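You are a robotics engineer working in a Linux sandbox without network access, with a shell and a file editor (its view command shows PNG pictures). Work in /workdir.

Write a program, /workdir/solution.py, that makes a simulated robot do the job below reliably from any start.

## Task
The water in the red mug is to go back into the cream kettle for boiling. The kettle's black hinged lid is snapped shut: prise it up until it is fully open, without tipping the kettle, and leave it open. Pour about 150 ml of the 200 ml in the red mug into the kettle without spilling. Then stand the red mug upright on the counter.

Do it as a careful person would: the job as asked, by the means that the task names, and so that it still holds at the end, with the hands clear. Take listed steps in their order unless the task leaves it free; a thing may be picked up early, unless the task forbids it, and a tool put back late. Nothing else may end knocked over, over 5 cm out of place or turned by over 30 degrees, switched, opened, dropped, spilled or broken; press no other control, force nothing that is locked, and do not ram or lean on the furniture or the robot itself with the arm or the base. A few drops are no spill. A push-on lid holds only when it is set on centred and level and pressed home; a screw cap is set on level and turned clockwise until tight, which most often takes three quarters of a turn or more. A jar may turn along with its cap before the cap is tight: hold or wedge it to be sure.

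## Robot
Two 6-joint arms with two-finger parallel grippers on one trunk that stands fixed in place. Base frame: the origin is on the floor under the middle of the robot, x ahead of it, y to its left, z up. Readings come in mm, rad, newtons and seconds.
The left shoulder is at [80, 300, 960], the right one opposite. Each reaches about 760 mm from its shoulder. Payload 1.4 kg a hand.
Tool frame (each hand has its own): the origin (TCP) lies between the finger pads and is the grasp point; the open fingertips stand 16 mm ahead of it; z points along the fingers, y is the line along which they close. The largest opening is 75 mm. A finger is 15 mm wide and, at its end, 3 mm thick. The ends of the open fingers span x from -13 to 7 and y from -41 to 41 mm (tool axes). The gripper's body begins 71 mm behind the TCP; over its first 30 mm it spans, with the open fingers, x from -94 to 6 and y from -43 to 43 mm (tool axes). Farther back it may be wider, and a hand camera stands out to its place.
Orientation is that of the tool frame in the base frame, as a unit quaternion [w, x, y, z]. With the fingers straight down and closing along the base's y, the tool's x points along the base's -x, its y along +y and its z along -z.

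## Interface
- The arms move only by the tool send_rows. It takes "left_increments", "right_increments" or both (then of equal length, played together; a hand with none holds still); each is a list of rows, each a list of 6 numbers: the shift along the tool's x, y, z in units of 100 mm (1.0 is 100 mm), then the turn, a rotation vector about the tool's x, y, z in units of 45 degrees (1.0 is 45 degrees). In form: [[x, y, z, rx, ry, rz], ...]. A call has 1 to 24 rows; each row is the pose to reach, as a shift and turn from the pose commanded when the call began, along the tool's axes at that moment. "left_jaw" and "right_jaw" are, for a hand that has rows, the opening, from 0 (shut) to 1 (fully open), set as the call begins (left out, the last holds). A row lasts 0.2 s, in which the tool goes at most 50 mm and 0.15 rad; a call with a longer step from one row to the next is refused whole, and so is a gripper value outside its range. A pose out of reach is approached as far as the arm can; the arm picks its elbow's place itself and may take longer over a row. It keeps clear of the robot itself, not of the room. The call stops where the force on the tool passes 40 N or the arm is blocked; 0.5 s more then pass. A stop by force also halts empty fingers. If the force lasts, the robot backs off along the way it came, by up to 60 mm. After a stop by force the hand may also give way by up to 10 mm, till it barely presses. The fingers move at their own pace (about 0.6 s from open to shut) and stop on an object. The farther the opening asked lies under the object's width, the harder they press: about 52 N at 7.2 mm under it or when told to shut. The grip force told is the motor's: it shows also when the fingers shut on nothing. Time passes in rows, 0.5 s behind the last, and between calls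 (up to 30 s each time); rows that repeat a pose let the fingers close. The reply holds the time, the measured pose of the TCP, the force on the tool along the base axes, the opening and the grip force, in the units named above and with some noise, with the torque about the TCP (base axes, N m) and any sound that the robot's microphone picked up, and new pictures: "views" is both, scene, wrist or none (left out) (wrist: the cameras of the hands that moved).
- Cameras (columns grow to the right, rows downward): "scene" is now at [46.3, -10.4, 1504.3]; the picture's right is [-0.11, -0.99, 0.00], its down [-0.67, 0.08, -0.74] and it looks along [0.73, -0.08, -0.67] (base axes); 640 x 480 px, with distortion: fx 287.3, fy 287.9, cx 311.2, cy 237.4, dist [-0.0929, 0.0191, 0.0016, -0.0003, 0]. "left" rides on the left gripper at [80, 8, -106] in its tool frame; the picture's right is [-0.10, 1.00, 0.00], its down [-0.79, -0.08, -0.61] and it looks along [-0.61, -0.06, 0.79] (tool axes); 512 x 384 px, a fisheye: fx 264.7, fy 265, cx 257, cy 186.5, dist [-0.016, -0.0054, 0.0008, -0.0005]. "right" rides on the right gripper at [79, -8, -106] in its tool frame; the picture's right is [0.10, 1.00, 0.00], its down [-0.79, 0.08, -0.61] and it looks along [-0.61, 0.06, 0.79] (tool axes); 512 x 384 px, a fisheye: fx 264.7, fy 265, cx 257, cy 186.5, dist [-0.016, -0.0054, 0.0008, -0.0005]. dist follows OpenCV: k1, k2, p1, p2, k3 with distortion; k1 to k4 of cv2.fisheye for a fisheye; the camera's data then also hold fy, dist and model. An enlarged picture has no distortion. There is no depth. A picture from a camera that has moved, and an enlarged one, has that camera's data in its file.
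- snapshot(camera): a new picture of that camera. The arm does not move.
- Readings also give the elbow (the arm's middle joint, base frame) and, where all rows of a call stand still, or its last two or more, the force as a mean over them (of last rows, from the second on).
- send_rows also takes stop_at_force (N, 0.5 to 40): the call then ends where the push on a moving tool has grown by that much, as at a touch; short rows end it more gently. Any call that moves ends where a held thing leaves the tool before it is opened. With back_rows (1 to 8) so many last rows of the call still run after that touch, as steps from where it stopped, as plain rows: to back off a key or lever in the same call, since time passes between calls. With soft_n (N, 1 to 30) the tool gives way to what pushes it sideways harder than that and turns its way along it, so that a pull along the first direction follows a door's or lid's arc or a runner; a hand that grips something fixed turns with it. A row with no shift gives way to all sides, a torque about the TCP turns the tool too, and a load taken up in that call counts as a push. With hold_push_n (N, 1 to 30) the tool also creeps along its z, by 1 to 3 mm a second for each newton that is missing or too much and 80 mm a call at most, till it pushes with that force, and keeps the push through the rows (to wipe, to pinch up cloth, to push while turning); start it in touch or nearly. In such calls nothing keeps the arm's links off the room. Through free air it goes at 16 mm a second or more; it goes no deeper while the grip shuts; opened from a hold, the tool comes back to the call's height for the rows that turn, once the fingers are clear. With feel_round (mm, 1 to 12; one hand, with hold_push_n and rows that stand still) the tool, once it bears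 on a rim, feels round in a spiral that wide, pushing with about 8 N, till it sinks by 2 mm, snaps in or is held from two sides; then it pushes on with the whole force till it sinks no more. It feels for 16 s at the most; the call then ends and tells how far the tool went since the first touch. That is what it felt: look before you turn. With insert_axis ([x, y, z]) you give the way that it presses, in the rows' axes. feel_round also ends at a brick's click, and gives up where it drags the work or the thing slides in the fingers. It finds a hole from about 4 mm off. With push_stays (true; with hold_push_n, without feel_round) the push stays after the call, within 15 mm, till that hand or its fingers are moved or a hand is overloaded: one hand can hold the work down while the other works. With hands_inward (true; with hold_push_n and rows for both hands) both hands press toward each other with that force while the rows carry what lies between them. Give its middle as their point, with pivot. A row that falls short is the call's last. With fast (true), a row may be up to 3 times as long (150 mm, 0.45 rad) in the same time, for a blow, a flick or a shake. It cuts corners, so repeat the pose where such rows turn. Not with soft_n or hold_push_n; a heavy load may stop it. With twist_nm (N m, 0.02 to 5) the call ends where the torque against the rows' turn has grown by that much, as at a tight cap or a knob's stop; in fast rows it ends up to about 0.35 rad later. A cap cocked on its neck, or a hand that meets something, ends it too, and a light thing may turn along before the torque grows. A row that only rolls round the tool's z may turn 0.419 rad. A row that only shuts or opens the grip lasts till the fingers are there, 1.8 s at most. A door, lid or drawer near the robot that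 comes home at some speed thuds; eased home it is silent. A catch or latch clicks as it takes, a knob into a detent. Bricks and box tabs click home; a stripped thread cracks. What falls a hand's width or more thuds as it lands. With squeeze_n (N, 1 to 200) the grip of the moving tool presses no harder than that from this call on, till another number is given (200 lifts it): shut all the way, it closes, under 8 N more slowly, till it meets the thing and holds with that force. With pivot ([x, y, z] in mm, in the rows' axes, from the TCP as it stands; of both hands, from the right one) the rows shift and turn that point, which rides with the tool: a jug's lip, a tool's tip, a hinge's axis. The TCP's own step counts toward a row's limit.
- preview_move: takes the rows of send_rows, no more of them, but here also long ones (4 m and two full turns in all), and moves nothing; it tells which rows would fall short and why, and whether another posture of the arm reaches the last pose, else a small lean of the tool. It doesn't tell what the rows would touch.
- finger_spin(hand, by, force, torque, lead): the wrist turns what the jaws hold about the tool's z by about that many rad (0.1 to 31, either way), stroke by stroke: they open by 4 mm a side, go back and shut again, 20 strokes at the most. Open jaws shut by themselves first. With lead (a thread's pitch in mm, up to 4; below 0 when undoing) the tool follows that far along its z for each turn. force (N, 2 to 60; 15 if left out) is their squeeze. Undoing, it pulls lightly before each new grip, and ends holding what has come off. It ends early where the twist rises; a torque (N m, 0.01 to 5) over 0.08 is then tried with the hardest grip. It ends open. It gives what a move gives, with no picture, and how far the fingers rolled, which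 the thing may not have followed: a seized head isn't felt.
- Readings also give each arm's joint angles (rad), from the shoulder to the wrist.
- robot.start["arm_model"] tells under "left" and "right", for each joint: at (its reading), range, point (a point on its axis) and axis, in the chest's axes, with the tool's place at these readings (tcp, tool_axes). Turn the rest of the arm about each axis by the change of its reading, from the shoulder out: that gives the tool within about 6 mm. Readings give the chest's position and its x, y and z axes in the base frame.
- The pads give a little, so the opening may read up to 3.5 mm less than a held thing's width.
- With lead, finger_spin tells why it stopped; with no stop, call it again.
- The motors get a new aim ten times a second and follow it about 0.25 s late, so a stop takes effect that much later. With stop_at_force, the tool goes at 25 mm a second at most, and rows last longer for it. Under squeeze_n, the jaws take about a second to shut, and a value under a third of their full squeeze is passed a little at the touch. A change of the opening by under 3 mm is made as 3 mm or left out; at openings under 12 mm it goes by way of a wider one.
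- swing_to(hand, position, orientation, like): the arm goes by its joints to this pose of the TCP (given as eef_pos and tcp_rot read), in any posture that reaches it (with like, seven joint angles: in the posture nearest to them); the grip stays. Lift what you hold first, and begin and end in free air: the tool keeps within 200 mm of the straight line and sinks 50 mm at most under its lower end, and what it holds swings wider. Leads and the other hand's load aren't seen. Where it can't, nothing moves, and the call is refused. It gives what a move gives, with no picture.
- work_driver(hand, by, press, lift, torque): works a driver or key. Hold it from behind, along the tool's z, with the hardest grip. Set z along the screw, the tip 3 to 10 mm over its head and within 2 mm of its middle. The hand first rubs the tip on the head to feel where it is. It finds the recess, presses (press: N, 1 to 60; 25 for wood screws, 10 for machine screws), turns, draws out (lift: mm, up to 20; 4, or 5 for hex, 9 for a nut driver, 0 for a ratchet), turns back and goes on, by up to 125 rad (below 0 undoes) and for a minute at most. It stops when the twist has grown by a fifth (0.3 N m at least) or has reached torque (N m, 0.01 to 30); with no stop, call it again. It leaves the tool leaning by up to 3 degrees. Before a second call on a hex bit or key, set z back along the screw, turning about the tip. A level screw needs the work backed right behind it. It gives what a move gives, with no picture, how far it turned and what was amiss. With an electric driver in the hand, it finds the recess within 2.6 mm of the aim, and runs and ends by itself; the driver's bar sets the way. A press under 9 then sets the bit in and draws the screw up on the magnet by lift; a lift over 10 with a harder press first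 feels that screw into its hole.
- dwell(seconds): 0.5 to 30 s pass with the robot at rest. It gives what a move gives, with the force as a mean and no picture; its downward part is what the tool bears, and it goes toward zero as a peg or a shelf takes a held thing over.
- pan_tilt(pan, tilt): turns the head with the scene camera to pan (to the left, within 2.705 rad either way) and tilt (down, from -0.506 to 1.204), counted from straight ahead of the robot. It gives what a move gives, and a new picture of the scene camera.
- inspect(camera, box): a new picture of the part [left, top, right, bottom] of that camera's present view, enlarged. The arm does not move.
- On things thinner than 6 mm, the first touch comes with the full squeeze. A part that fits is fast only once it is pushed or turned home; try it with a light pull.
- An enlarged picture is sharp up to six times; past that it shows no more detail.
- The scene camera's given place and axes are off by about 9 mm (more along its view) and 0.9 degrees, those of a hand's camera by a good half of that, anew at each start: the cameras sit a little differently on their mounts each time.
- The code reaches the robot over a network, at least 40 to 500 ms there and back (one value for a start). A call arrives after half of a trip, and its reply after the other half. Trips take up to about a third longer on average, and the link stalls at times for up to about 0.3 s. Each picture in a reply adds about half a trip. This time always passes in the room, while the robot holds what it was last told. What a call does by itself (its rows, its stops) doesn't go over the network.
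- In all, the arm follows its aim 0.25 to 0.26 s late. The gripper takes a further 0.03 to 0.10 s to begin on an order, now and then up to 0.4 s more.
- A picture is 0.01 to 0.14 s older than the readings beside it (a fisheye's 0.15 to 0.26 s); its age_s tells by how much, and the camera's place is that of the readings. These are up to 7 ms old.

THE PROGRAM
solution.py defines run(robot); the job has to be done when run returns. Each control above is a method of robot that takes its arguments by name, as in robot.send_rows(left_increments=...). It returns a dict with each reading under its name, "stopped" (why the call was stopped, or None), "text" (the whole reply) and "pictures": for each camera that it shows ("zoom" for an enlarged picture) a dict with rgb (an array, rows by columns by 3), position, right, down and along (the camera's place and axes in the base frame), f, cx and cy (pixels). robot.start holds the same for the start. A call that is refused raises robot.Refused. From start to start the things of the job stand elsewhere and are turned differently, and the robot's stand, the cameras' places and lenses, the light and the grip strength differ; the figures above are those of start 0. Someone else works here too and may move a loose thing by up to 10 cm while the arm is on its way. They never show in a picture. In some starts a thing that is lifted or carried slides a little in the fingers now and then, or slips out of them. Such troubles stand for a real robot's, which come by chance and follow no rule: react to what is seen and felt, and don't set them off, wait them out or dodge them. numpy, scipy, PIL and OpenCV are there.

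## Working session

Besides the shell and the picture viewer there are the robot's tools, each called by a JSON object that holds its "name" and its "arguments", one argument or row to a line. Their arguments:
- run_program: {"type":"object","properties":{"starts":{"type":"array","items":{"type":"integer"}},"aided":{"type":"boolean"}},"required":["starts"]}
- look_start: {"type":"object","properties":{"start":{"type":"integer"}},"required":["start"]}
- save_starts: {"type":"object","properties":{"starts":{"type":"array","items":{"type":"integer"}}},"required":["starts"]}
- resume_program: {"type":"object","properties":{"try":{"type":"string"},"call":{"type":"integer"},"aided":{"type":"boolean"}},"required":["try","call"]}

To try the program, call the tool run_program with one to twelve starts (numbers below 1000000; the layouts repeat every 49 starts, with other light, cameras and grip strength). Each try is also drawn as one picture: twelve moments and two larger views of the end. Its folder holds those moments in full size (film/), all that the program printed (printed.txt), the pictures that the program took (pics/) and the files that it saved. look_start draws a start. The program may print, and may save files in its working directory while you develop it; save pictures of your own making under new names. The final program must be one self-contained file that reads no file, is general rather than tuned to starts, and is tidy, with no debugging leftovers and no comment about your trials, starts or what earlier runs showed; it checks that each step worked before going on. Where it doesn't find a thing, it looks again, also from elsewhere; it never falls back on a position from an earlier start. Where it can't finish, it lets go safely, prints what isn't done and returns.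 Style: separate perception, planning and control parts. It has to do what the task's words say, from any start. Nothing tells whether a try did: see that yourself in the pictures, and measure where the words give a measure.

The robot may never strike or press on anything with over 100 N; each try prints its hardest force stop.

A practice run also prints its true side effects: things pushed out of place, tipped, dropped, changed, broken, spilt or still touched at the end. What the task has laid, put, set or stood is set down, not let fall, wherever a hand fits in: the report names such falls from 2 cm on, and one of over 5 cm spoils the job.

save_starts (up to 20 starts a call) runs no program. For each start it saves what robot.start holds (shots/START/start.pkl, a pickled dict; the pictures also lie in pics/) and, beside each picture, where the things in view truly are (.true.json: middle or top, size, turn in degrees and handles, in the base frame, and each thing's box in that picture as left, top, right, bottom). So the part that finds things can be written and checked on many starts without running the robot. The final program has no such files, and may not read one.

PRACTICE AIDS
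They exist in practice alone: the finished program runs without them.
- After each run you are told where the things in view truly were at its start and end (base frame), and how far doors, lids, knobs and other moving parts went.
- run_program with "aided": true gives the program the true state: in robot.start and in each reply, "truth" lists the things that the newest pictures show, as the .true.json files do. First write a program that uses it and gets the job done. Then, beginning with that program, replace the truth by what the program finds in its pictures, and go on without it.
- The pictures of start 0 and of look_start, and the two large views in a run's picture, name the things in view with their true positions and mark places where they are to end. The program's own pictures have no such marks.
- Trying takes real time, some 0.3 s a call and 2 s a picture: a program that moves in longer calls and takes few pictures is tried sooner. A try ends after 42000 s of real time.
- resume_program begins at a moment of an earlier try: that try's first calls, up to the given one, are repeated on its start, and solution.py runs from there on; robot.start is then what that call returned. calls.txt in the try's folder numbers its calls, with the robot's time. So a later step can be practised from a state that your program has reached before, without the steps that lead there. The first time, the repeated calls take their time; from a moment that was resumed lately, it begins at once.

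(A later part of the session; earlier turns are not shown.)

View /workdir/out/v1.png

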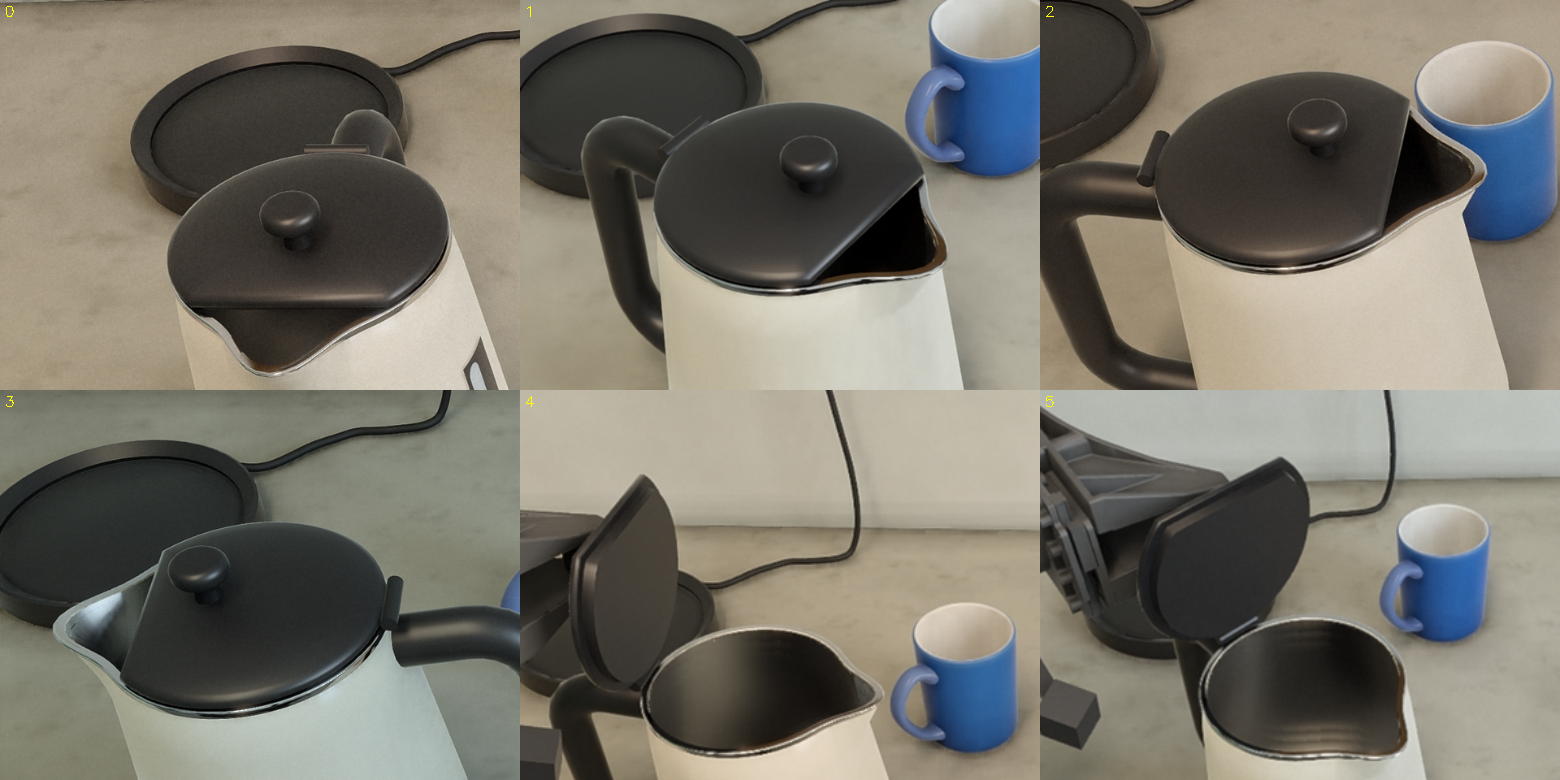

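```bash
cd /workdir; ls; ls src dev; wc -l src/*.py dev/*.py; cat dev/mk.sh; cat dev/r
```

```text
dev
out
pics
runs
shots
solution.py
src
start0
dev:
base.py
camerr.pkl
e1.py
e2.py
e3.py
e4.py
e5.py
e6.py
e7.py
fingers.py
jm.py
jm2.py
layouts.py
lib.py
mk.sh
mont.py
mot0.py
p1.py
r
s1.py
s2.py
s3.py
s4.py
s5.py
s6.py
s7.py
s8.py
shape.py
shape2.py
summ.py
t1.py
t2.py
t3.py
t4.py
t5.py
t6.py
t7.py
v1.py
v2.py
v3.py
w1.py
x_ctl.py
x_dbg.py

src:
a_geometry.py
b_models.py
c_things.py
d_percept.py
e_plan.py
g_control.py
   156 src/a_geometry.py
   149 src/b_models.py
   188 src/c_things.py
   271 src/d_percept.py
    38 src/e_plan.py
   132 src/g_control.py
    87 dev/base.py
    23 dev/e1.py
    32 dev/e2.py
    24 dev/e3.py
    19 dev/e4.py
    40 dev/e5.py
    26 dev/e6.py
    47 dev/e7.py
    58 dev/fingers.py
    28 dev/jm.py
    20 dev/jm2.py
    10 dev/layouts.py
    18 dev/lib.py
    17 dev/mont.py
    37 dev/mot0.py
    23 dev/p1.py
    15 dev/s1.py
    18 dev/s2.py
    33 dev/s3.py
    31 dev/s4.py
    30 dev/s5.py
    27 dev/s6.py
    24 dev/s7.py
    18 dev/s8.py
    51 dev/shape.py
    50 dev/shape2.py
     8 dev/summ.py
     8 dev/t1.py
    12 dev/t2.py
     6 dev/t3.py
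    22 dev/t4.py
    11 dev/t5.py
    10 dev/t6.py
    10 dev/t7.py
     8 dev/v1.py
     9 dev/v2.py
     8 dev/v3.py
    16 dev/w1.py
    92 dev/x_ctl.py
    38 dev/x_dbg.py
  1998 total
#!/bin/bash
cat /workdir/src/[a-h]_*.py /workdir/dev/x_dbg.py /workdir/dev/$1 > /workdir/solution.py
#!/bin/bash
cd /workdir; exec python3 dev/$1.py "${@:2}"
```

```bash
cd /workdir; cat src/a_geometry.py src/b_models.py
```

```text
"""Open the kettle's lid, pour 150 ml from the red mug into it and stand the mug on the counter.

Lengths are in mm and angles in rad. A pose is a 4 x 4 matrix in the robot's base frame.
The parts of the file are: geometry, models, perception, planning, control and the job.
"""
from typing import NamedTuple

import cv2
import numpy as np
from scipy.spatial.transform import Rotation

# ======================================================================================
# Geometry
# ======================================================================================

X, Y, Z = np.eye(3)
DEG = np.pi / 180


def norm(v):
    return np.linalg.norm(v, axis=-1)


def unit(v):
    v = np.asarray(v, float)
    return v / (norm(v)[..., None] + 1e-12)


def wrap(angle):
    return (angle + np.pi) % (2 * np.pi) - np.pi


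def heading(angle):
    """The level unit vector at an angle from the x axis."""
    angle = np.asarray(angle, float)
    return np.stack([np.cos(angle), np.sin(angle), np.zeros_like(angle)], -1)


def bearing(v):
    return np.arctan2(v[..., 1], v[..., 0])


def rotation(vector):
    vector = np.array(vector, float)
    return Rotation.from_rotvec(vector.reshape(-1, 3)).as_matrix().reshape(vector.shape + (3,))


def rotation_vector(matrix):
    matrix = np.array(matrix[..., :3, :3], float)
    return Rotation.from_matrix(matrix.reshape(-1, 3, 3)).as_rotvec().reshape(matrix.shape[:-1])


def pose(place=(0, 0, 0), axes=np.eye(3)):
    place, axes = np.asarray(place, float), np.asarray(axes, float)
    out = np.zeros(np.broadcast_shapes(place.shape[:-1], axes.shape[:-2]) + (4, 4))
    out[..., :3, :3], out[..., :3, 3], out[..., 3, 3] = axes, place, 1
    return out


def upright(place, yaw):
    return pose(place, rotation(np.multiply.outer(yaw, Z)))


def tool_pose(place, along, across):
    """The pose of a tool whose fingers point `along` and close `across`."""
    z = unit(along)
    x = unit(np.cross(across, z))
    return pose(place, np.stack([x, np.cross(z, x), np.broadcast_to(z, x.shape)], -1))


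def turn_about(point, vector):
    axes = rotation(vector)
    return pose(point - (axes @ np.asarray(point, float)[..., None])[..., 0], axes)


def inverse(t):
    axes = np.swapaxes(t[..., :3, :3], -1, -2)
    return pose(-(axes @ t[..., :3, 3:])[..., 0], axes)


def carry(t, points):
    """Points given in the frame t, in the frame that t is given in."""
    points = np.asarray(points, float)
    if points.ndim == 1:
        return t[..., :3, :3] @ points + t[..., :3, 3]
    if t.ndim == 2:
        return points @ t[:3, :3].T + t[:3, 3]
    return points @ np.swapaxes(t[..., :3, :3], -1, -2) + t[..., None, :3, 3]


def place_of(t):
    return t[..., :3, 3]


def yaw_of(t):
    return bearing(t[..., :3, 0])


def tilt_of(t):
    return np.arccos(np.clip(t[..., 2, 2], -1, 1))


def gap(a, b):
    """How far apart two poses are: distance and angle."""
    trace = (a[..., :3, :3] * b[..., :3, :3]).sum((-1, -2))
    return norm(place_of(a) - place_of(b)), np.arccos(np.clip((trace - 1) / 2, -1, 1))


def blend(a, b, shares):
    """Poses on the straight way from a to b."""
    shares = np.asarray(shares, float)[..., None]
    turn = rotation_vector(b[:3, :3] @ a[:3, :3].T)
    return pose(place_of(a) + shares * (place_of(b) - place_of(a)), rotation(shares * turn) @ a[:3, :3])


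def straight_path(poses, step=10.0):
    """Poses close together on straight ways from each of some poses to the next, without the first."""
    shifts, turns = gap(poses[:-1], poses[1:])
    counts = (np.maximum(shifts, 250 * turns) / step).astype(int) + 1
    return np.concatenate([blend(a, b, np.arange(1, n + 1) / n) for a, b, n in zip(poses[:-1], poses[1:], counts)])


def resample(line, step):
    """Evenly spaced points on a polyline."""
    line = np.asarray(line, float)
    run = np.r_[0, np.cumsum(norm(np.diff(line, axis=0)))]
    at = np.linspace(0, run[-1], max(2, int(round(run[-1] / step)) + 1))
    return np.stack([np.interp(at, run, line[:, k]) for k in range(line.shape[1])], -1)


def segment_distance(points, a, b):
    a, run = np.asarray(a, float), np.asarray(b, float) - a
    share = np.clip(((points - a) * run).sum(-1) / ((run * run).sum(-1) + 1e-9), 0, 1)
    return norm(points - a - share[..., None] * run)


def polyline_distance(points, line):
    return np.min([segment_distance(points, a, b) for a, b in zip(line[:-1], line[1:])], axis=0)


def corner_distance(*excess):
    """Signed distance to a solid, from how far a point lies outside each of its square faces."""
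    excess = np.stack(np.broadcast_arrays(*excess), -1)
    return norm(np.maximum(excess, 0)) + np.minimum(excess.max(-1), 0)


def box_distance(points, low, high):
    low, high = np.asarray(low, float), np.asarray(high, float)
    excess = np.abs(points - (low + high) / 2) - (high - low) / 2
    return corner_distance(excess[..., 0], excess[..., 1], excess[..., 2])


def cone_distance(points, height, foot_radius, top_radius):
    z = points[..., 2]
    radius = foot_radius + (top_radius - foot_radius) * np.clip(z / height, 0, 1)
    return corner_distance(norm(points[..., :2]) - radius, np.abs(z - height / 2) - height / 2)


# ======================================================================================
# Models: the arm, the gripper and the things of the job
# ======================================================================================

COUNTER = 900.0
SIDE = {"left": 1.0, "right": -1.0}
UPPER_ARM, FOREARM, FOREARM_SET, WRIST_LINK = 264.0, 245.0, 60.0, 74.0
TCP_FROM_WRIST = np.array([44.0, 0.0, 166.3])
# Joints, with the same signs for both arms: yaw, shoulder, elbow, wrist pitch, wrist side, roll.
JOINT_LOW = np.array([-2.5, -1.536, 0.035, -1.536, -1.536, -2.059])
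JOINT_HIGH = np.array([2.5, 2.059, 3.054, 1.536, 1.536, 2.059])
FULL_OPENING = 75.0
COMMAND_LOW, COMMAND_HIGH = np.maximum(JOINT_LOW + 0.01, [-9, -9, 22 * DEG, -9, -9, -9]), JOINT_HIGH - 0.01
TRIM_LIMIT = np.array([2, 2, 2, 6, 6, 6]) * DEG


def arm_root(side):
    return np.array([60.0, 300.0 * SIDE[side], 960.0])


def forward(side, q):
    """The tool's pose and the places of shoulder, elbow, wrist pitch joint and wrist."""
    q = np.asarray(q, float)
    out, across = heading(q[..., 0]), heading(q[..., 0] + np.pi / 2)

    def pitched(angle):
        return np.sin(angle)[..., None] * out + np.cos(angle)[..., None] * Z

    fore, link = q[..., 1] + q[..., 2], q[..., 1] + q[..., 2] + q[..., 3]
    shoulder = arm_root(side) + 20 * out
    elbow = shoulder + UPPER_ARM * pitched(q[..., 1])
    knuckle = elbow + FOREARM * pitched(fore) + FOREARM_SET * pitched(fore - np.pi / 2)
    wrist = knuckle + WRIST_LINK * pitched(link)
    x = pitched(link + np.pi / 2)
    z = np.cos(q[..., 4:5]) * pitched(link) + np.sin(q[..., 4:5]) * across
    y = np.cross(z, x)
    c, s = np.cos(q[..., 5:6]), np.sin(q[..., 5:6])
    axes = np.stack([c * x + s * y, c * y - s * x, z], -1)
    return pose(wrist + axes @ TCP_FROM_WRIST, axes), np.stack([shoulder, elbow, knuckle, wrist], -2)


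def solve_joints(side, tool):
    """The joint angles for tool poses, and how much reach the arm has to spare there."""
    axes = tool[..., :3, :3]
    wrist = place_of(tool) - axes @ TCP_FROM_WRIST - arm_root(side)
    yaw = bearing(wrist)
    out, across, z = heading(yaw), heading(yaw + np.pi / 2), axes[..., 2]
    sideways = np.arcsin(np.clip((z * across).sum(-1), -1, 1))
    link = wrap(np.arctan2((z * out).sum(-1), z[..., 2]) - np.pi / 2) + np.pi / 2
    far = norm(wrist[..., :2]) - 20 - WRIST_LINK * np.sin(link)
    high = wrist[..., 2] - WRIST_LINK * np.cos(link)
    fore, span = np.hypot(FOREARM, FOREARM_SET), np.hypot(far, high)
    bend = np.arccos(np.clip((span ** 2 - UPPER_ARM ** 2 - fore ** 2) / (2 * UPPER_ARM * fore), -1, 1))
    shoulder = np.arctan2(far, high) - np.arctan2(fore * np.sin(bend), UPPER_ARM + fore * np.cos(bend))
    elbow = bend + np.arctan2(FOREARM_SET, FOREARM)
    x = np.cos(link)[..., None] * out - np.sin(link)[..., None] * Z
    roll = np.arctan2((axes[..., 0] * np.cross(z, x)).sum(-1), (axes[..., 0] * x).sum(-1))
    q = np.stack([yaw, shoulder, elbow, link - shoulder - elbow, sideways, roll], -1)
    return q, UPPER_ARM + fore - span


def gripper_distance(points, opening):
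    """Rough distance from points in the tool frame to the fingers and the gripper's body."""
    x, y, z = points[..., 0], np.abs(points[..., 1]) - opening / 2, points[..., 2]
    thickness = np.interp(z, [-63, -40, -10, 16], [30, 24, 9, 3])
    finger = corner_distance(np.maximum(x - 7, (z - 24 - x) * 0.72), np.maximum(-y, y - thickness),
                             np.maximum(z - 16, -75 - z))
    reach = max(45.0, opening / 2 + 31)
    body = box_distance(points, (-96, -reach, -100), (8, reach, -60))
    return np.minimum(finger, body)


class Outline:
    """Collects the edges of a model as an eye sees them: points, and normals toward the bright side."""

    def __init__(self, eye):
        self.eye, self.parts = eye, []

    def add(self, points, normals, kind):
        self.parts.append((points, normals, np.full(len(points), kind)))

    def curve(self, points, toward, kind, radius=0.0):
        normals = unit(np.cross(np.gradient(points, axis=0), points - self.eye))
        normals *= np.sign((normals * toward).sum(-1))[:, None]
        self.add(points + radius * normals, normals, kind)

    def tube(self, line, radius, kind, wide=None):
        """Both flanks of a tube; with `wide`, of a strap that has that radius along y."""
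        normals = unit(np.cross(np.gradient(line, axis=0), line - self.eye))
        radii = np.array([radius, wide or radius, radius])
        offset = normals * radii ** 2 / norm(normals * radii)[:, None]
        self.add(line + offset, normals, kind)
        self.add(line - offset, -normals, kind)

    def flanks(self, heights, radii, kind, sign=1):
        """The two sides of a cone round the z axis."""
        slope = (radii[-1] - radii[0]) / (heights[-1] - heights[0])
        at_eye = radii[0] + slope * (self.eye[2] - heights[0])
        if abs(at_eye) < 0.98 * norm(self.eye[:2]):
            spread = np.arccos(at_eye / norm(self.eye[:2]))
            for out in heading(bearing(self.eye) + np.array([spread, -spread])):
                points = np.outer(radii, out) + np.outer(heights, Z)
                self.add(points, sign * np.tile(unit(out - slope * Z), (len(points), 1)), kind)

    def spheroid(self, middle, radius, half_height, count, kind):
        radii = np.array([radius, radius, half_height])
        eye = (self.eye - middle) / radii
        axis, share = unit(eye), 1 / norm(eye)
        first = unit(np.cross(axis, Z + 1e-3 * X))
        around = heading(np.linspace(0, 2 * np.pi, count, endpoint=False))
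        on_ball = share * axis + np.sqrt(1 - share ** 2) * (around[:, :1] * first + around[:, 1:2] * np.cross(axis, first))
        self.add(middle + on_ball * radii, unit(on_ball / radii), kind)

    def hull(self, cloud, kind):
        """The silhouette of a convex solid that is given by points on its surface."""
        middle = cloud.mean(0)
        local = (cloud - self.eye) @ tool_pose(middle, middle - self.eye, np.cross(middle - self.eye, Z + 0.01))[:3, :3]
        corners = cloud[cv2.convexHull(np.float32(1000 * local[:, :2] / local[:, 2:]), returnPoints=False)[:, 0]]
        points = resample(np.r_[corners, corners[:1]], 6)
        self.curve(points, points - middle, kind)

    def keep(self, test):
        """Keeps of the part added last the points that pass a test."""
        chosen = test(self.parts[-1][0])
        self.parts[-1] = tuple(column[chosen] for column in self.parts[-1])

    def ring(self, radius, height, angles, kind, toward, tube=0.0):
        out = heading(angles)
        self.curve(radius * out + height * Z, toward[0] * out + toward[1] * Z, kind, tube)

    def arc_facing_eye(self, half, count, turned=0.0):
        return bearing(self.eye) + turned + np.linspace(-half, half, count)

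    def result(self):
        return [np.concatenate(column) for column in zip(*self.parts)]


def hidden(eye, points, distance, depth, skin):
    """Which points a solid hides, within `depth` in front of them."""
    steps = np.arange(3.0, depth, 4.0)
    rays = points[:, None] + unit(eye - points)[:, None] * steps[:, None]
    return distance(rays).min(-1) < skin


def strip_y(line, step):
    """A polyline of (x, z) in a thing's plane of symmetry, as evenly spaced points."""
    return np.insert(resample(line, step), 1, 0, axis=1)
```

```bash
cd /workdir; cat src/c_things.py
```

```text
def brightness(rgb):
    return np.log(rgb.astype(np.float32).mean(-1) + 25)


def redness(rgb):
    rgb = rgb.astype(np.float32)
    return (rgb[..., 0] - np.maximum(rgb[..., 1], rgb[..., 2])) / (rgb.sum(-1) + 30)


class Lid:
    """The kettle's lid at an angle, in the kettle's frame."""
    HINGE = np.array([58.0, 0.0, 199.0])
    FULLY_OPEN = 82 * DEG
    RADIUS, BRIM_Z, RISE, CUT = 58.7, 198.7, 8.8, -43.0
    PLUG_R, PLUG_Z = 52.0, 191.5
    KNOB = np.array([-14.5, 0.0, 221.5])
    KNOB_R, KNOB_HALF, NECK_R = 11.7, 5.7, 4.9
    CONTRAST = {"dark": 0.35}
    feature = staticmethod(brightness)

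    def __init__(self, angle):
        self.pose = turn_about(self.HINGE, angle * Y)
        self.undo = inverse(self.pose)

    def disc_distance(self, points):
        points = carry(self.undo, points)
        radius = norm(points[..., :2])
        top = 209 - 6 * np.minimum(radius / 56, 1) ** 2
        return corner_distance(np.maximum(radius - 56, self.CUT - points[..., 0]),
                               np.maximum(points[..., 2] - top, 193 - points[..., 2]))

    def knob_distance(self, points):
        return segment_distance(carry(self.undo, points), self.KNOB - 10 * Z, self.KNOB - 3 * Z) - 12

    def outline(self, eye):
        lines = Outline(carry(self.undo, eye))
        rings = [(self.PLUG_R, self.PLUG_Z), (self.RADIUS, self.BRIM_Z - 2)]
        rings += [(self.RADIUS * np.cos(a), self.BRIM_Z + self.RISE * np.sin(a)) for a in np.linspace(0, 1.4, 8)]
        cloud = np.concatenate([r * heading(np.arange(0, 360, 6) * DEG) + z * Z for r, z in rings])
        lines.hull(np.maximum(cloud, (self.CUT, -np.inf, 0)), "dark")
        disc = len(lines.result()[0])
        lines.spheroid(self.KNOB, self.KNOB_R, self.KNOB_HALF, 28, "dark")
        lines.keep(lambda p: norm((p - self.KNOB)[:, :2]) + 3 * (p[:, 2] - self.KNOB[2] + self.KNOB_HALF) > 12)
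        lines.tube(np.linspace(self.KNOB - 13 * Z, self.KNOB - 8 * Z, 3), self.NECK_R, "dark")
        points, normals, kinds = lines.result()
        points, normals = carry(self.pose, points), normals @ self.pose[:3, :3].T
        # Black on black shows no edge: drop what has the knob or the disc before or behind it.
        behind = points - 130 * unit(eye - points)
        seen = np.r_[~hidden(eye, behind[:disc], self.knob_distance, 260, 1.0),
                     ~hidden(eye, behind[disc:], self.disc_distance, 260, 1.5)]
        seen &= ~hidden(eye, points, Kettle.body_distance, 220, -1.0) & (Kettle.body_distance(points) > 0.5)
        return points[seen], normals[seen], kinds[seen]


class Kettle:
    """Its frame lies on the counter under the middle of its mouth, with x toward the handle.

    With no angle given for the lid, the outline is that of the parts which do not depend on it.
    """
    HEIGHT, FOOT_RADIUS, RIM_RADIUS, BAND = 196.0, 79.3, 59.6, 16.2
    RING_R, RING_Z = 58.6, 195.8
    BASE_R, BASE_Z = 78.3, 1.9
    MOUTH_R, MOUTH_Z = 56.0, 195.5
    SPOUT = np.array([(-48.0, 29.0), (-58.0, 19.0), (-68.0, 9.5), (-73.0, 3.0)])
    HANDLE = np.array([(62, 176.7), (80, 178.6), (95.6, 179.7), (107.1, 176.5), (116.5, 168.5), (121.8, 156.3),
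                       (124.1, 115), (126.5, 75), (124.7, 60), (116, 48.3), (103.6, 42.1), (79, 36.1)])
    HANDLE_RADIUS = 11.1
    SWITCH = np.array([(32, -71, 22), (50, -110, 24)], float)
    MIDDLE = np.array([0.0, 0.0, 150.0])
    CONTRAST = {"dark": 0.35, "faint": 0.1}
    feature = staticmethod(brightness)

    def __init__(self, lid=None):
        self.lid = lid

    @classmethod
    def body_distance(cls, points):
        return cone_distance(points, cls.HEIGHT, cls.FOOT_RADIUS + 1, cls.RIM_RADIUS)

    @classmethod
    def handle_distance(cls, points):
        return polyline_distance(points, np.insert(cls.HANDLE[[0, 2, 4, 5, 7, 9, 11]], 1, 0, axis=1)) - cls.HANDLE_RADIUS

    def distance(self, points):
        lid = Lid(self.lid)
        return np.minimum.reduce([self.body_distance(points), self.handle_distance(points),
                                  lid.disc_distance(points), lid.knob_distance(points),
                                  segment_distance(points, (-50, 0, 180), (-68, 0, 184)) - 13,
                                  segment_distance(points, *self.SWITCH) - 14])

    def outline(self, eye):
        lines = Outline(eye)
        heights = np.linspace(25, 175, 16)
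        lines.flanks(heights, np.interp(heights, [self.BAND, self.HEIGHT], [self.FOOT_RADIUS, self.RIM_RADIUS]), "faint", -1)
        near = lines.arc_facing_eye(65 * DEG, 22)
        lines.ring(self.FOOT_RADIUS, self.BAND, near, "dark", (0, 1))
        lines.ring(self.BASE_R, self.BASE_Z, near, "dark", (0, -1))
        lines.tube(strip_y(self.HANDLE, 7)[1:-1], self.HANDLE_RADIUS, "dark")
        if self.lid is not None and self.lid < 5 * DEG:
            half = np.arccos(self.RING_R / max(norm(eye[:2]), 70))
            lines.ring(self.RING_R, self.RING_Z, lines.arc_facing_eye(half, 28), "dark", (0, -1))
            lines.keep(lambda p: (p[:, 0] > Lid.CUT + 3) & (p[:, 0] < 55))
        elif self.lid is not None and self.lid > 60 * DEG and eye[2] > self.HEIGHT + 20:
            side = np.r_[self.MOUTH_R * heading(np.arange(24, 140, 8) * DEG)[:, :2], self.SPOUT]
            mouth = resample(np.r_[side, side[::-1] * (1, -1)], 6)
            lines.curve(np.insert(mouth, 2, self.MOUTH_Z, axis=1), np.insert(mouth, 2, 0, axis=1), "dark")
        points, normals, kinds = lines.result()
        seen = ~hidden(eye, points, self.body_distance, 220, -2.5) & ~hidden(eye, points, self.handle_distance, 220, -3.5)
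        if self.lid is None:
            return points[seen], normals[seen], kinds[seen]
        lid = Lid(self.lid)
        if self.lid > 5 * DEG:
            seen &= ~hidden(eye, points, lid.disc_distance, 220, 1.0)
        return [np.r_[own[seen], more] for own, more in zip((points, normals, kinds), lid.outline(eye))]


class Mug:
    """Its frame lies in the middle of its foot, with x toward the handle."""
    HEIGHT, RADIUS, BORE, FLOOR = 95.0, 39.5, 35.0, 6.0
    LOW_RADIUS = 38.2
    FOOT_R, FOOT_Z, FOOT_TUBE = 33.0, 5.0, 5.0
    LIP_R, LIP_Z = 38.1, 95.0
    FAR_R, FAR_Z = 39.5, 95.2
    HANDLE = np.array([(43.4, 78.3), (51, 81), (58, 80.4), (64.3, 75.8), (69.5, 69), (72.3, 61), (72, 52.5),
                       (69.3, 44.2), (65, 36.6), (60, 29.3), (53.6, 22.6), (45.8, 18.4)])
    HANDLE_RADIUS, HANDLE_WIDE = 4.2, 7.2
    MIDDLE = np.array([0.0, 0.0, 60.0])
    CONTRAST = {"dark": 0.07, "faint": 0.03}

    @staticmethod
    def feature(rgb):
        return -redness(rgb)

    def body_distance(self, points):
        return cone_distance(points, self.HEIGHT, self.RADIUS, self.RADIUS)

    def handle_distance(self, points):
        return polyline_distance(points, np.insert(self.HANDLE[[0, 2, 4, 6, 9, 11]], 1, 0, axis=1)) - self.HANDLE_WIDE

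    def outline(self, eye):
        lines = Outline(eye)
        heights = np.linspace(12, 88, 16)
        lines.flanks(heights, np.interp(heights, [12, 88], [self.LOW_RADIUS, self.RADIUS]), "dark")
        if norm(eye[:2]) > 1.3 * self.RADIUS:
            half = 0.9 * np.arccos(self.RADIUS / norm(eye[:2]))
            near, far = lines.arc_facing_eye(half, 24), lines.arc_facing_eye(np.pi - 1.2 * half, 26, np.pi)
            if eye[2] > 5:
                lines.ring(self.FOOT_R, self.FOOT_Z, near, "dark", (0, -1), self.FOOT_TUBE)
            else:
                lines.ring(self.FOOT_R, self.FOOT_Z, far, "dark", (0, -1), self.FOOT_TUBE)
            lines.ring(self.LIP_R, self.LIP_Z, near, "dark", (0, 1))
        else:
            far = lines.arc_facing_eye(np.pi, 48)
        if eye[2] > self.HEIGHT:
            lines.ring(self.FAR_R, self.FAR_Z, far, "faint", (1, 0))
        body = len(lines.result()[0])
        lines.tube(strip_y(self.HANDLE, 4)[1:-1], self.HANDLE_RADIUS, "dark", self.HANDLE_WIDE)
        points, normals, kinds = lines.result()
        # The handle is paler than the body, so in front of it its edges face the other way.
        behind = points - 130 * unit(eye - points)
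        normals[body:][hidden(eye, behind[body:], self.body_distance, 130, -1.0)] *= -1
        seen = np.r_[~hidden(eye, behind[:body], self.handle_distance, 260, 0.5),
                     ~hidden(eye, points[body:], self.body_distance, 130, 1.0)]
        return points[seen], normals[seen], kinds[seen]


class Fingers:
    """The edges of the open fingers as the hand's own camera sees them, in the tool frame."""
    SLANT = np.array([(-4.0, 15), (-11.5, 7), (-18.5, -2), (-24.6, -11), (-30.3, -19), (-34.6, -27)])  # x, z
    BACK = np.array([(4.2, 16), (5.5, 4), (6.5, -9), (10.0, -21), (14.0, -33), (17.8, -45)])  # thickness, z
    TIP = 18.9
    MIDDLE = np.zeros(3)
    CONTRAST = {"dark": 0.15}
    feature = staticmethod(brightness)

    def __init__(self, opening):
        self.opening = opening

    def outline(self, eye):
        lines, half = Outline(eye), self.opening / 2
        thickness, z = resample(self.BACK, 4).T
        for sign in (1, -1):
            lines.curve(np.insert(resample(self.SLANT, 4), 1, sign * half, axis=1), -sign * Y, "dark")
            lines.curve(np.c_[np.interp(z, [-55, 18], [11, 4.5]), sign * (half + thickness), z], sign * Y, "dark")
            lines.curve(np.array([(4, sign * (half + y), self.TIP) for y in (0.9, 1.4, 1.9)]), Z, "dark")
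        return lines.result()
```

```bash
cd /workdir; cat src/d_percept.py
```

```text
# ======================================================================================
# Perception
# ======================================================================================

class View:
    """A picture with its camera. `blocked` tells which points the robot itself hides."""

    def __init__(self, picture, moved=np.eye(4), blocked=None):
        self.rgb, self.blocked = picture["rgb"], blocked
        self.pose = moved @ pose(picture["position"], np.array([picture[k] for k in ("right", "down", "along")]).T)
        self.eye = place_of(self.pose)
        self.focal = np.array([picture["f"], picture.get("fy", picture["f"])])
        self.centre = np.array([picture["cx"], picture["cy"]])
        self.lens = np.array(picture.get("dist", np.zeros(5)), float)
        self.fisheye = picture.get("model") == "fisheye"
        self.size = np.array(self.rgb.shape[1::-1])

    def project(self, points):
        c = (np.asarray(points, float) - self.eye) @ self.pose[:3, :3]
        k = self.lens
        if self.fisheye:
            radius = norm(c[..., :2]) + 1e-9
            angle = np.arctan2(radius, c[..., 2])
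            a2 = np.minimum(angle, 1.5) ** 2
            flat = c[..., :2] * (angle * (1 + a2 * (k[0] + a2 * (k[1] + a2 * (k[2] + a2 * k[3])))) / radius)[..., None]
        else:
            x, y = (c[..., i] / np.maximum(c[..., 2], 1) for i in (0, 1))
            r2 = np.minimum(x * x + y * y, 3)
            gain = 1 + r2 * (k[0] + r2 * (k[1] + r2 * k[4]))
            flat = np.stack([x * gain + 2 * k[2] * x * y + k[3] * (r2 + 2 * x * x),
                             y * gain + k[2] * (r2 + 2 * y * y) + 2 * k[3] * x * y], -1)
        return flat * self.focal + self.centre

    def shows(self, points, border=2):
        pixels = self.project(points)
        inside = ((pixels >= border) & (pixels <= self.size - 1 - border)).all(-1)
        return inside & (norm(pixels - self.centre) < 1.05 * self.focal[0]) if self.fisheye else inside

    def sample(self, image, points):
        pixels = self.project(points).astype(np.float32)
        rows = pixels.reshape(-1, pixels.shape[-2], 2)
        values = cv2.remap(image, rows[..., 0], rows[..., 1], cv2.INTER_LINEAR, borderMode=cv2.BORDER_REPLICATE)
        return values.reshape(pixels.shape[:-1] + image.shape[2:])

    def grain(self, point):
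        """The size of a pixel at a point."""
        return norm(point - self.eye) / self.focal[0]

    def box_round(self, point, half):
        """The box for an enlarged picture that shows `half` above and below a point."""
        size = np.minimum(half / self.grain(point) * np.array([4 / 3, 1]), self.size / 2 - 1)
        middle = np.clip(self.project(point), size, self.size - size)
        return [int(round(v)) for v in np.r_[middle - size, middle + size]]


def find_edges(view, image, model, at, reach):
    """Searches across each edge of the model's outline for the picture's edge.

    Gives the points, their normals, how far along these the edge lies, and how clear it is (0 to 1).
    """
    points, normals, kinds = model.outline(carry(inverse(at), view.eye))
    points, normals = carry(at, points), normals @ at[:3, :3].T
    seen = view.shows(points + reach * normals) & view.shows(points - reach * normals)
    if view.blocked is not None:
        seen &= ~view.blocked(view.eye, points)
    points, normals, kinds = points[seen], normals[seen], kinds[seen]
    if not len(points):
        return points, normals, np.zeros(0), np.zeros(0)
    step = max(reach / 12, 0.5 * view.grain(points.mean(0)))
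    count = int(np.ceil(reach / step))
    offsets = np.arange(-count - 3, count + 4) * step
    profile = view.sample(image, points[:, None] + offsets[:, None] * normals[:, None])
    rise = (profile[:, 4:] + profile[:, 3:-1] - profile[:, 1:-3] - profile[:, :-4]) / 2
    offsets = offsets[2:-2]
    contrast = np.array([model.CONTRAST[kind] for kind in kinds])[:, None]
    merit = np.tanh(rise / contrast / 2) * (1 - 0.5 * (offsets / reach) ** 2)
    best, rows = merit[:, 1:-1].argmax(1) + 1, np.arange(len(points))
    before, peak, after = (rise[rows, best + k] for k in (-1, 0, 1))
    shift = np.clip(0.5 * (after - before) / np.maximum(2 * peak - before - after, 1e-6), -1, 1)
    return points, normals, offsets[best] + shift * step, np.clip(peak / contrast[:, 0], 0, 1)


class Sighting(NamedTuple):
    """Where a model was found, the share of its outline that lies on edges, and how firmly these fix it."""
    pose: np.ndarray
    score: float
    firmness: np.ndarray


def spread_of(shift, tilt=0.0, yaw=0.0, height=None):
    """The covariance of a pose: three shifts and three turns."""
    return np.diag(np.square([shift, shift, shift if height is None else height, tilt, tilt, yaw]) + 1e-8)


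def offset_of(at, guess, middle):
    """The shift of a middle point and the turn that lead from one pose to another."""
    return np.concatenate([carry(at, middle) - carry(guess, middle), rotation_vector(at @ inverse(guess))], -1)


def fit(view, model, guess, spread, reaches=(10, 6, 4, 2.5, 2, 1.5), start=None):
    """Finds the pose at which a model's outline lies on the picture's edges, given a guess and its spread."""
    image = cv2.GaussianBlur(model.feature(view.rgb), (0, 0), 0.8)
    at, stiffness = guess if start is None else start, np.linalg.inv(spread)
    for reach in reaches:
        points, normals, offsets, clear = find_edges(view, image, model, at, reach)
        if len(points) < 12:
            return Sighting(at, 0.0, np.zeros((6, 6)))
        middle, strayed = carry(at, model.MIDDLE), offset_of(at, guess, model.MIDDLE)
        rows = np.c_[normals, np.cross(points - middle, normals)]
        move, scale = np.zeros(6), reach
        for _ in range(6):
            weights = clear ** 2 / (1 + ((offsets - rows @ move) / scale) ** 2) ** 2 / (0.3 + 0.2 * reach) ** 2
            firmness = rows.T @ (weights[:, None] * rows)
            move = np.linalg.solve(firmness + stiffness, rows.T @ (weights * offsets) - stiffness @ strayed)
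            scale = max(0.6 * scale, 0.35 * reach)
        at = pose(move[:3]) @ turn_about(middle, move[3:]) @ at
    tolerance = max(1.0, 1.5 * view.grain(middle))
    return Sighting(at, float(np.mean(clear * (np.abs(offsets - rows @ move) < tolerance))), firmness)


def edge_agreement(view, image, model, at, shifts, step):
    """How well the model's outline lies on edges of the picture, for each of some shifts of the model."""
    points, normals, kinds = model.outline(carry(inverse(at), view.eye))
    points, normals = carry(at, points), normals @ at[:3, :3].T
    if view.blocked is not None:
        free = ~view.blocked(view.eye, points)
        points, normals, kinds = points[free], normals[free], kinds[free]
    if not len(points):
        return np.zeros(len(shifts))
    contrast = np.array([model.CONTRAST[kind] for kind in kinds])
    blurred = cv2.GaussianBlur(image, (0, 0), max(0.6, 0.5 * step / view.grain(points.mean(0))))
    points = points + shifts[:, None]
    rise = view.sample(blurred, points + 0.7 * step * normals) - view.sample(blurred, points - 0.7 * step * normals)
    seen = view.shows(points)
    return (np.tanh(rise / contrast / 1.5) * seen).sum(-1) / (seen.sum(-1) + 0.25 * seen.shape[-1])


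def best_apart(scores, places, spacing, count):
    """The indices of the highest scores whose places lie some way apart."""
    scores, chosen = scores.copy(), []
    while len(chosen) < count and np.isfinite(scores).any():
        chosen.append(int(np.argmax(scores)))
        scores[norm(places - places[chosen[-1]]) < spacing] = -np.inf
    return chosen


def search(view, model, guess, spread, span):
    """As fit, for a model that may lie up to `span` from the guess."""
    along = unit(carry(guess, model.MIDDLE) - view.eye)
    axes = tool_pose((0, 0, 0), along, view.pose[:3, 0])[:3, :3]
    across = np.arange(-span, span + 1, 4.0)
    shifts = np.stack(np.meshgrid(across, across, np.linspace(-0.6, 0.6, 5) * span), -1).reshape(-1, 3)
    scores = edge_agreement(view, model.feature(view.rgb), model, guess, shifts @ axes.T, 4.0)
    starts = [guess] + [pose(axes @ shifts[k]) @ guess for k in best_apart(scores, shifts[:, :2], 10, 3)]
    return max((fit(view, model, guess, spread, (10, 8, 6, 4, 2.5, 2, 1.5), start) for start in starts),
               key=lambda sighting: sighting.score)


def places_on_counter(view, step):
    """A grid of places on the counter that the view shows."""
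    x, y = np.meshgrid(np.arange(280, 860, step), np.arange(-560, 561, step))
    places = np.stack([x.ravel(), y.ravel(), np.full(x.size, COUNTER)], -1)
    return places[view.shows(places + 60 * Z, 12)]


def sample_round(view, image, places, spots):
    """An image's values at spots (radius, angle from the side that faces the eye, height) round upright axes."""
    radius, angle, height = np.array(spots, float).T
    out = heading(bearing(view.eye - places)[:, None] + angle * DEG)
    return view.sample(image, places[:, None] + radius[:, None] * out + height[:, None] * Z)


def spot_kettle(view):
    """Likely places of the kettle in a wide view: a pale body with a dark top and a dark band at its foot."""
    places, image = places_on_counter(view, 6), cv2.GaussianBlur(brightness(view.rgb), (0, 0), 0.8)
    body = sample_round(view, image, places, [(80 - z / 10, a, z) for a in range(-60, 61, 20) for z in (35, 80, 125, 170)])
    top = sample_round(view, image, places, [(r, a, 200) for a in range(0, 360, 30) for r in (25, 46)])
    band = sample_round(view, image, places, [(79, a, 9) for a in range(-50, 51, 10)])
    scores = np.percentile(body, 30, axis=1) - 0.6 * top.mean(1) - 0.4 * band.mean(1)
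    return [places[k] for k in best_apart(scores, places, 80, 2) if scores[k] > 0.25]


def spot_mug(view):
    """Likely places of the red mug in a wide view: a red body under a pale mouth."""
    places, image = places_on_counter(view, 4), np.clip(redness(view.rgb) / 0.3, 0, 1)
    body = sample_round(view, image, places, [(39, a, z) for a in range(-60, 61, 20) for z in (12, 35, 58, 82)])
    mouth = sample_round(view, image, places, [(26, a, 95) for a in range(0, 360, 45)])
    scores = body.mean(1) - 0.5 * mouth.mean(1)
    return [places[k] for k in best_apart(scores, places, 60, 2) if scores[k] > 0.3]


def find_standing(view, model, place):
    """Fits a thing that stands near a place in the head's enlarged view, at any turn."""
    image, spread = model.feature(view.rgb), spread_of(15, 1 * DEG, 0.15, 9)
    across = np.arange(-12, 13, 4.0)
    shifts = np.stack(np.meshgrid(across, across, [0.0]), -1).reshape(-1, 3)
    yaws = np.arange(0, 360, 10) * DEG
    scores = np.array([edge_agreement(view, image, model, upright(place, yaw), shifts, 4.0) for yaw in yaws])
    guesses = [upright(place + shifts[scores[k].argmax()], yaws[k]) for k in best_apart(scores.max(1), heading(yaws), 0.3, 4)]
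    return max((fit(view, model, guess, spread) for guess in guesses), key=lambda sighting: sighting.score)


def stand_on_counter(model, at):
    """The upright pose on the counter that lies nearest to a fitted one."""
    return upright(np.r_[carry(at, model.MIDDLE)[:2], COUNTER], yaw_of(at))


def lid_angle(view, kettle, most=88 * DEG):
    """The angle at which the lid's outline agrees best with the picture."""
    image, angles = brightness(view.rgb), np.arange(0, most, 2 * DEG)
    scores = [edge_agreement(view, image, Lid(angle), kettle, np.zeros((1, 3)), 3.0)[0] for angle in angles]
    return angles[np.argmax(scores)]


def water_volume(view, mug):
    """The ml in the mug, from the bluish line that the water draws on its far wall; None if none shows."""
    eye, up = carry(inverse(mug), view.eye), mug[2, :3]
    wall = Mug.BORE * heading(bearing(eye) + np.pi + np.linspace(-1.1, 1.1, 41))
    heights = np.arange(Mug.FLOOR, Mug.HEIGHT - 6, 0.25)
    points = wall + (heights[:, None] - wall @ up / up[2])[..., None] * Z
    share = (Mug.HEIGHT - points[..., 2]) / (eye[2] - points[..., 2])
    seen = (norm((points + share[..., None] * (eye - points))[..., :2]) < Mug.BORE - 1.5)[:-24]
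    rgb = view.rgb.astype(np.float32)
    tint = view.sample((rgb[..., 1] + rgb[..., 2] - 2 * rgb[..., 0]) / (rgb.sum(-1) + 30), carry(mug, points))
    ridge = tint[12:-12] - np.maximum(tint[:-24], tint[24:])
    scores = np.convolve((ridge * seen).sum(1) / (seen.sum(1) + 5), np.ones(3) / 3, "same")
    if scores.max() < 0.012:
        return None
    return np.pi * Mug.BORE ** 2 * (heights[12 + scores.argmax()] - Mug.FLOOR) / 1000


class Posture:
    """An arm's kinematics, with what its camera has shown of how the true pose differs from the read one.

    A Kalman filter holds an offset for each joint, and a shift and turn of the tool that drift as it moves.
    """

    def __init__(self, side):
        self.side, self.state = side, np.zeros(12)
        self.spread = np.diag(np.square(np.r_[[2.5 * DEG] * 6, [8.0] * 3, [1.0 * DEG] * 3]))

    def tool(self, q, state=None):
        state = self.state if state is None else state
        return forward(self.side, q + state[..., :6])[0] @ pose(state[..., 6:9], rotation(state[..., 9:]))

    def joints(self, tool):
        """The joint angles for tool poses, and how far they stay from any limit (in degrees, or 2 mm of reach)."""
        q, spare = solve_joints(self.side, tool @ inverse(pose(self.state[6:9], rotation(self.state[9:]))))
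        q = q - self.state[:6]
        return q, np.minimum(np.minimum(q - JOINT_LOW, JOINT_HIGH - q).min(-1) / DEG, spare / 2)

    def loosen(self, shift, turn):
        self.spread[6:, 6:] += spread_of(shift, turn, turn)

    def sensitivity(self, q, point):
        """How a point that rides with the tool shifts and turns with each part of the state."""
        tool = self.tool(q)
        return offset_of(self.tool(q, self.state + 1e-4 * np.eye(12)), tool, carry(inverse(tool), point)).T / 1e-4

    def spread_at(self, q, point):
        rows = self.sensitivity(q, point)
        return rows @ self.spread @ rows.T

    def learn(self, q, model, expected, spread, sighting):
        """Takes in that a thing, expected at a pose with this spread in all, was seen elsewhere."""
        rows, stiffness = self.sensitivity(q, carry(expected, model.MIDDLE)), np.linalg.inv(spread)
        gain = self.spread @ rows.T @ stiffness
        self.state = self.state - gain @ offset_of(sighting.pose, expected, model.MIDDLE)
        self.spread = self.spread - gain @ (spread - np.linalg.inv(stiffness + sighting.firmness / 8)) @ gain.T
```

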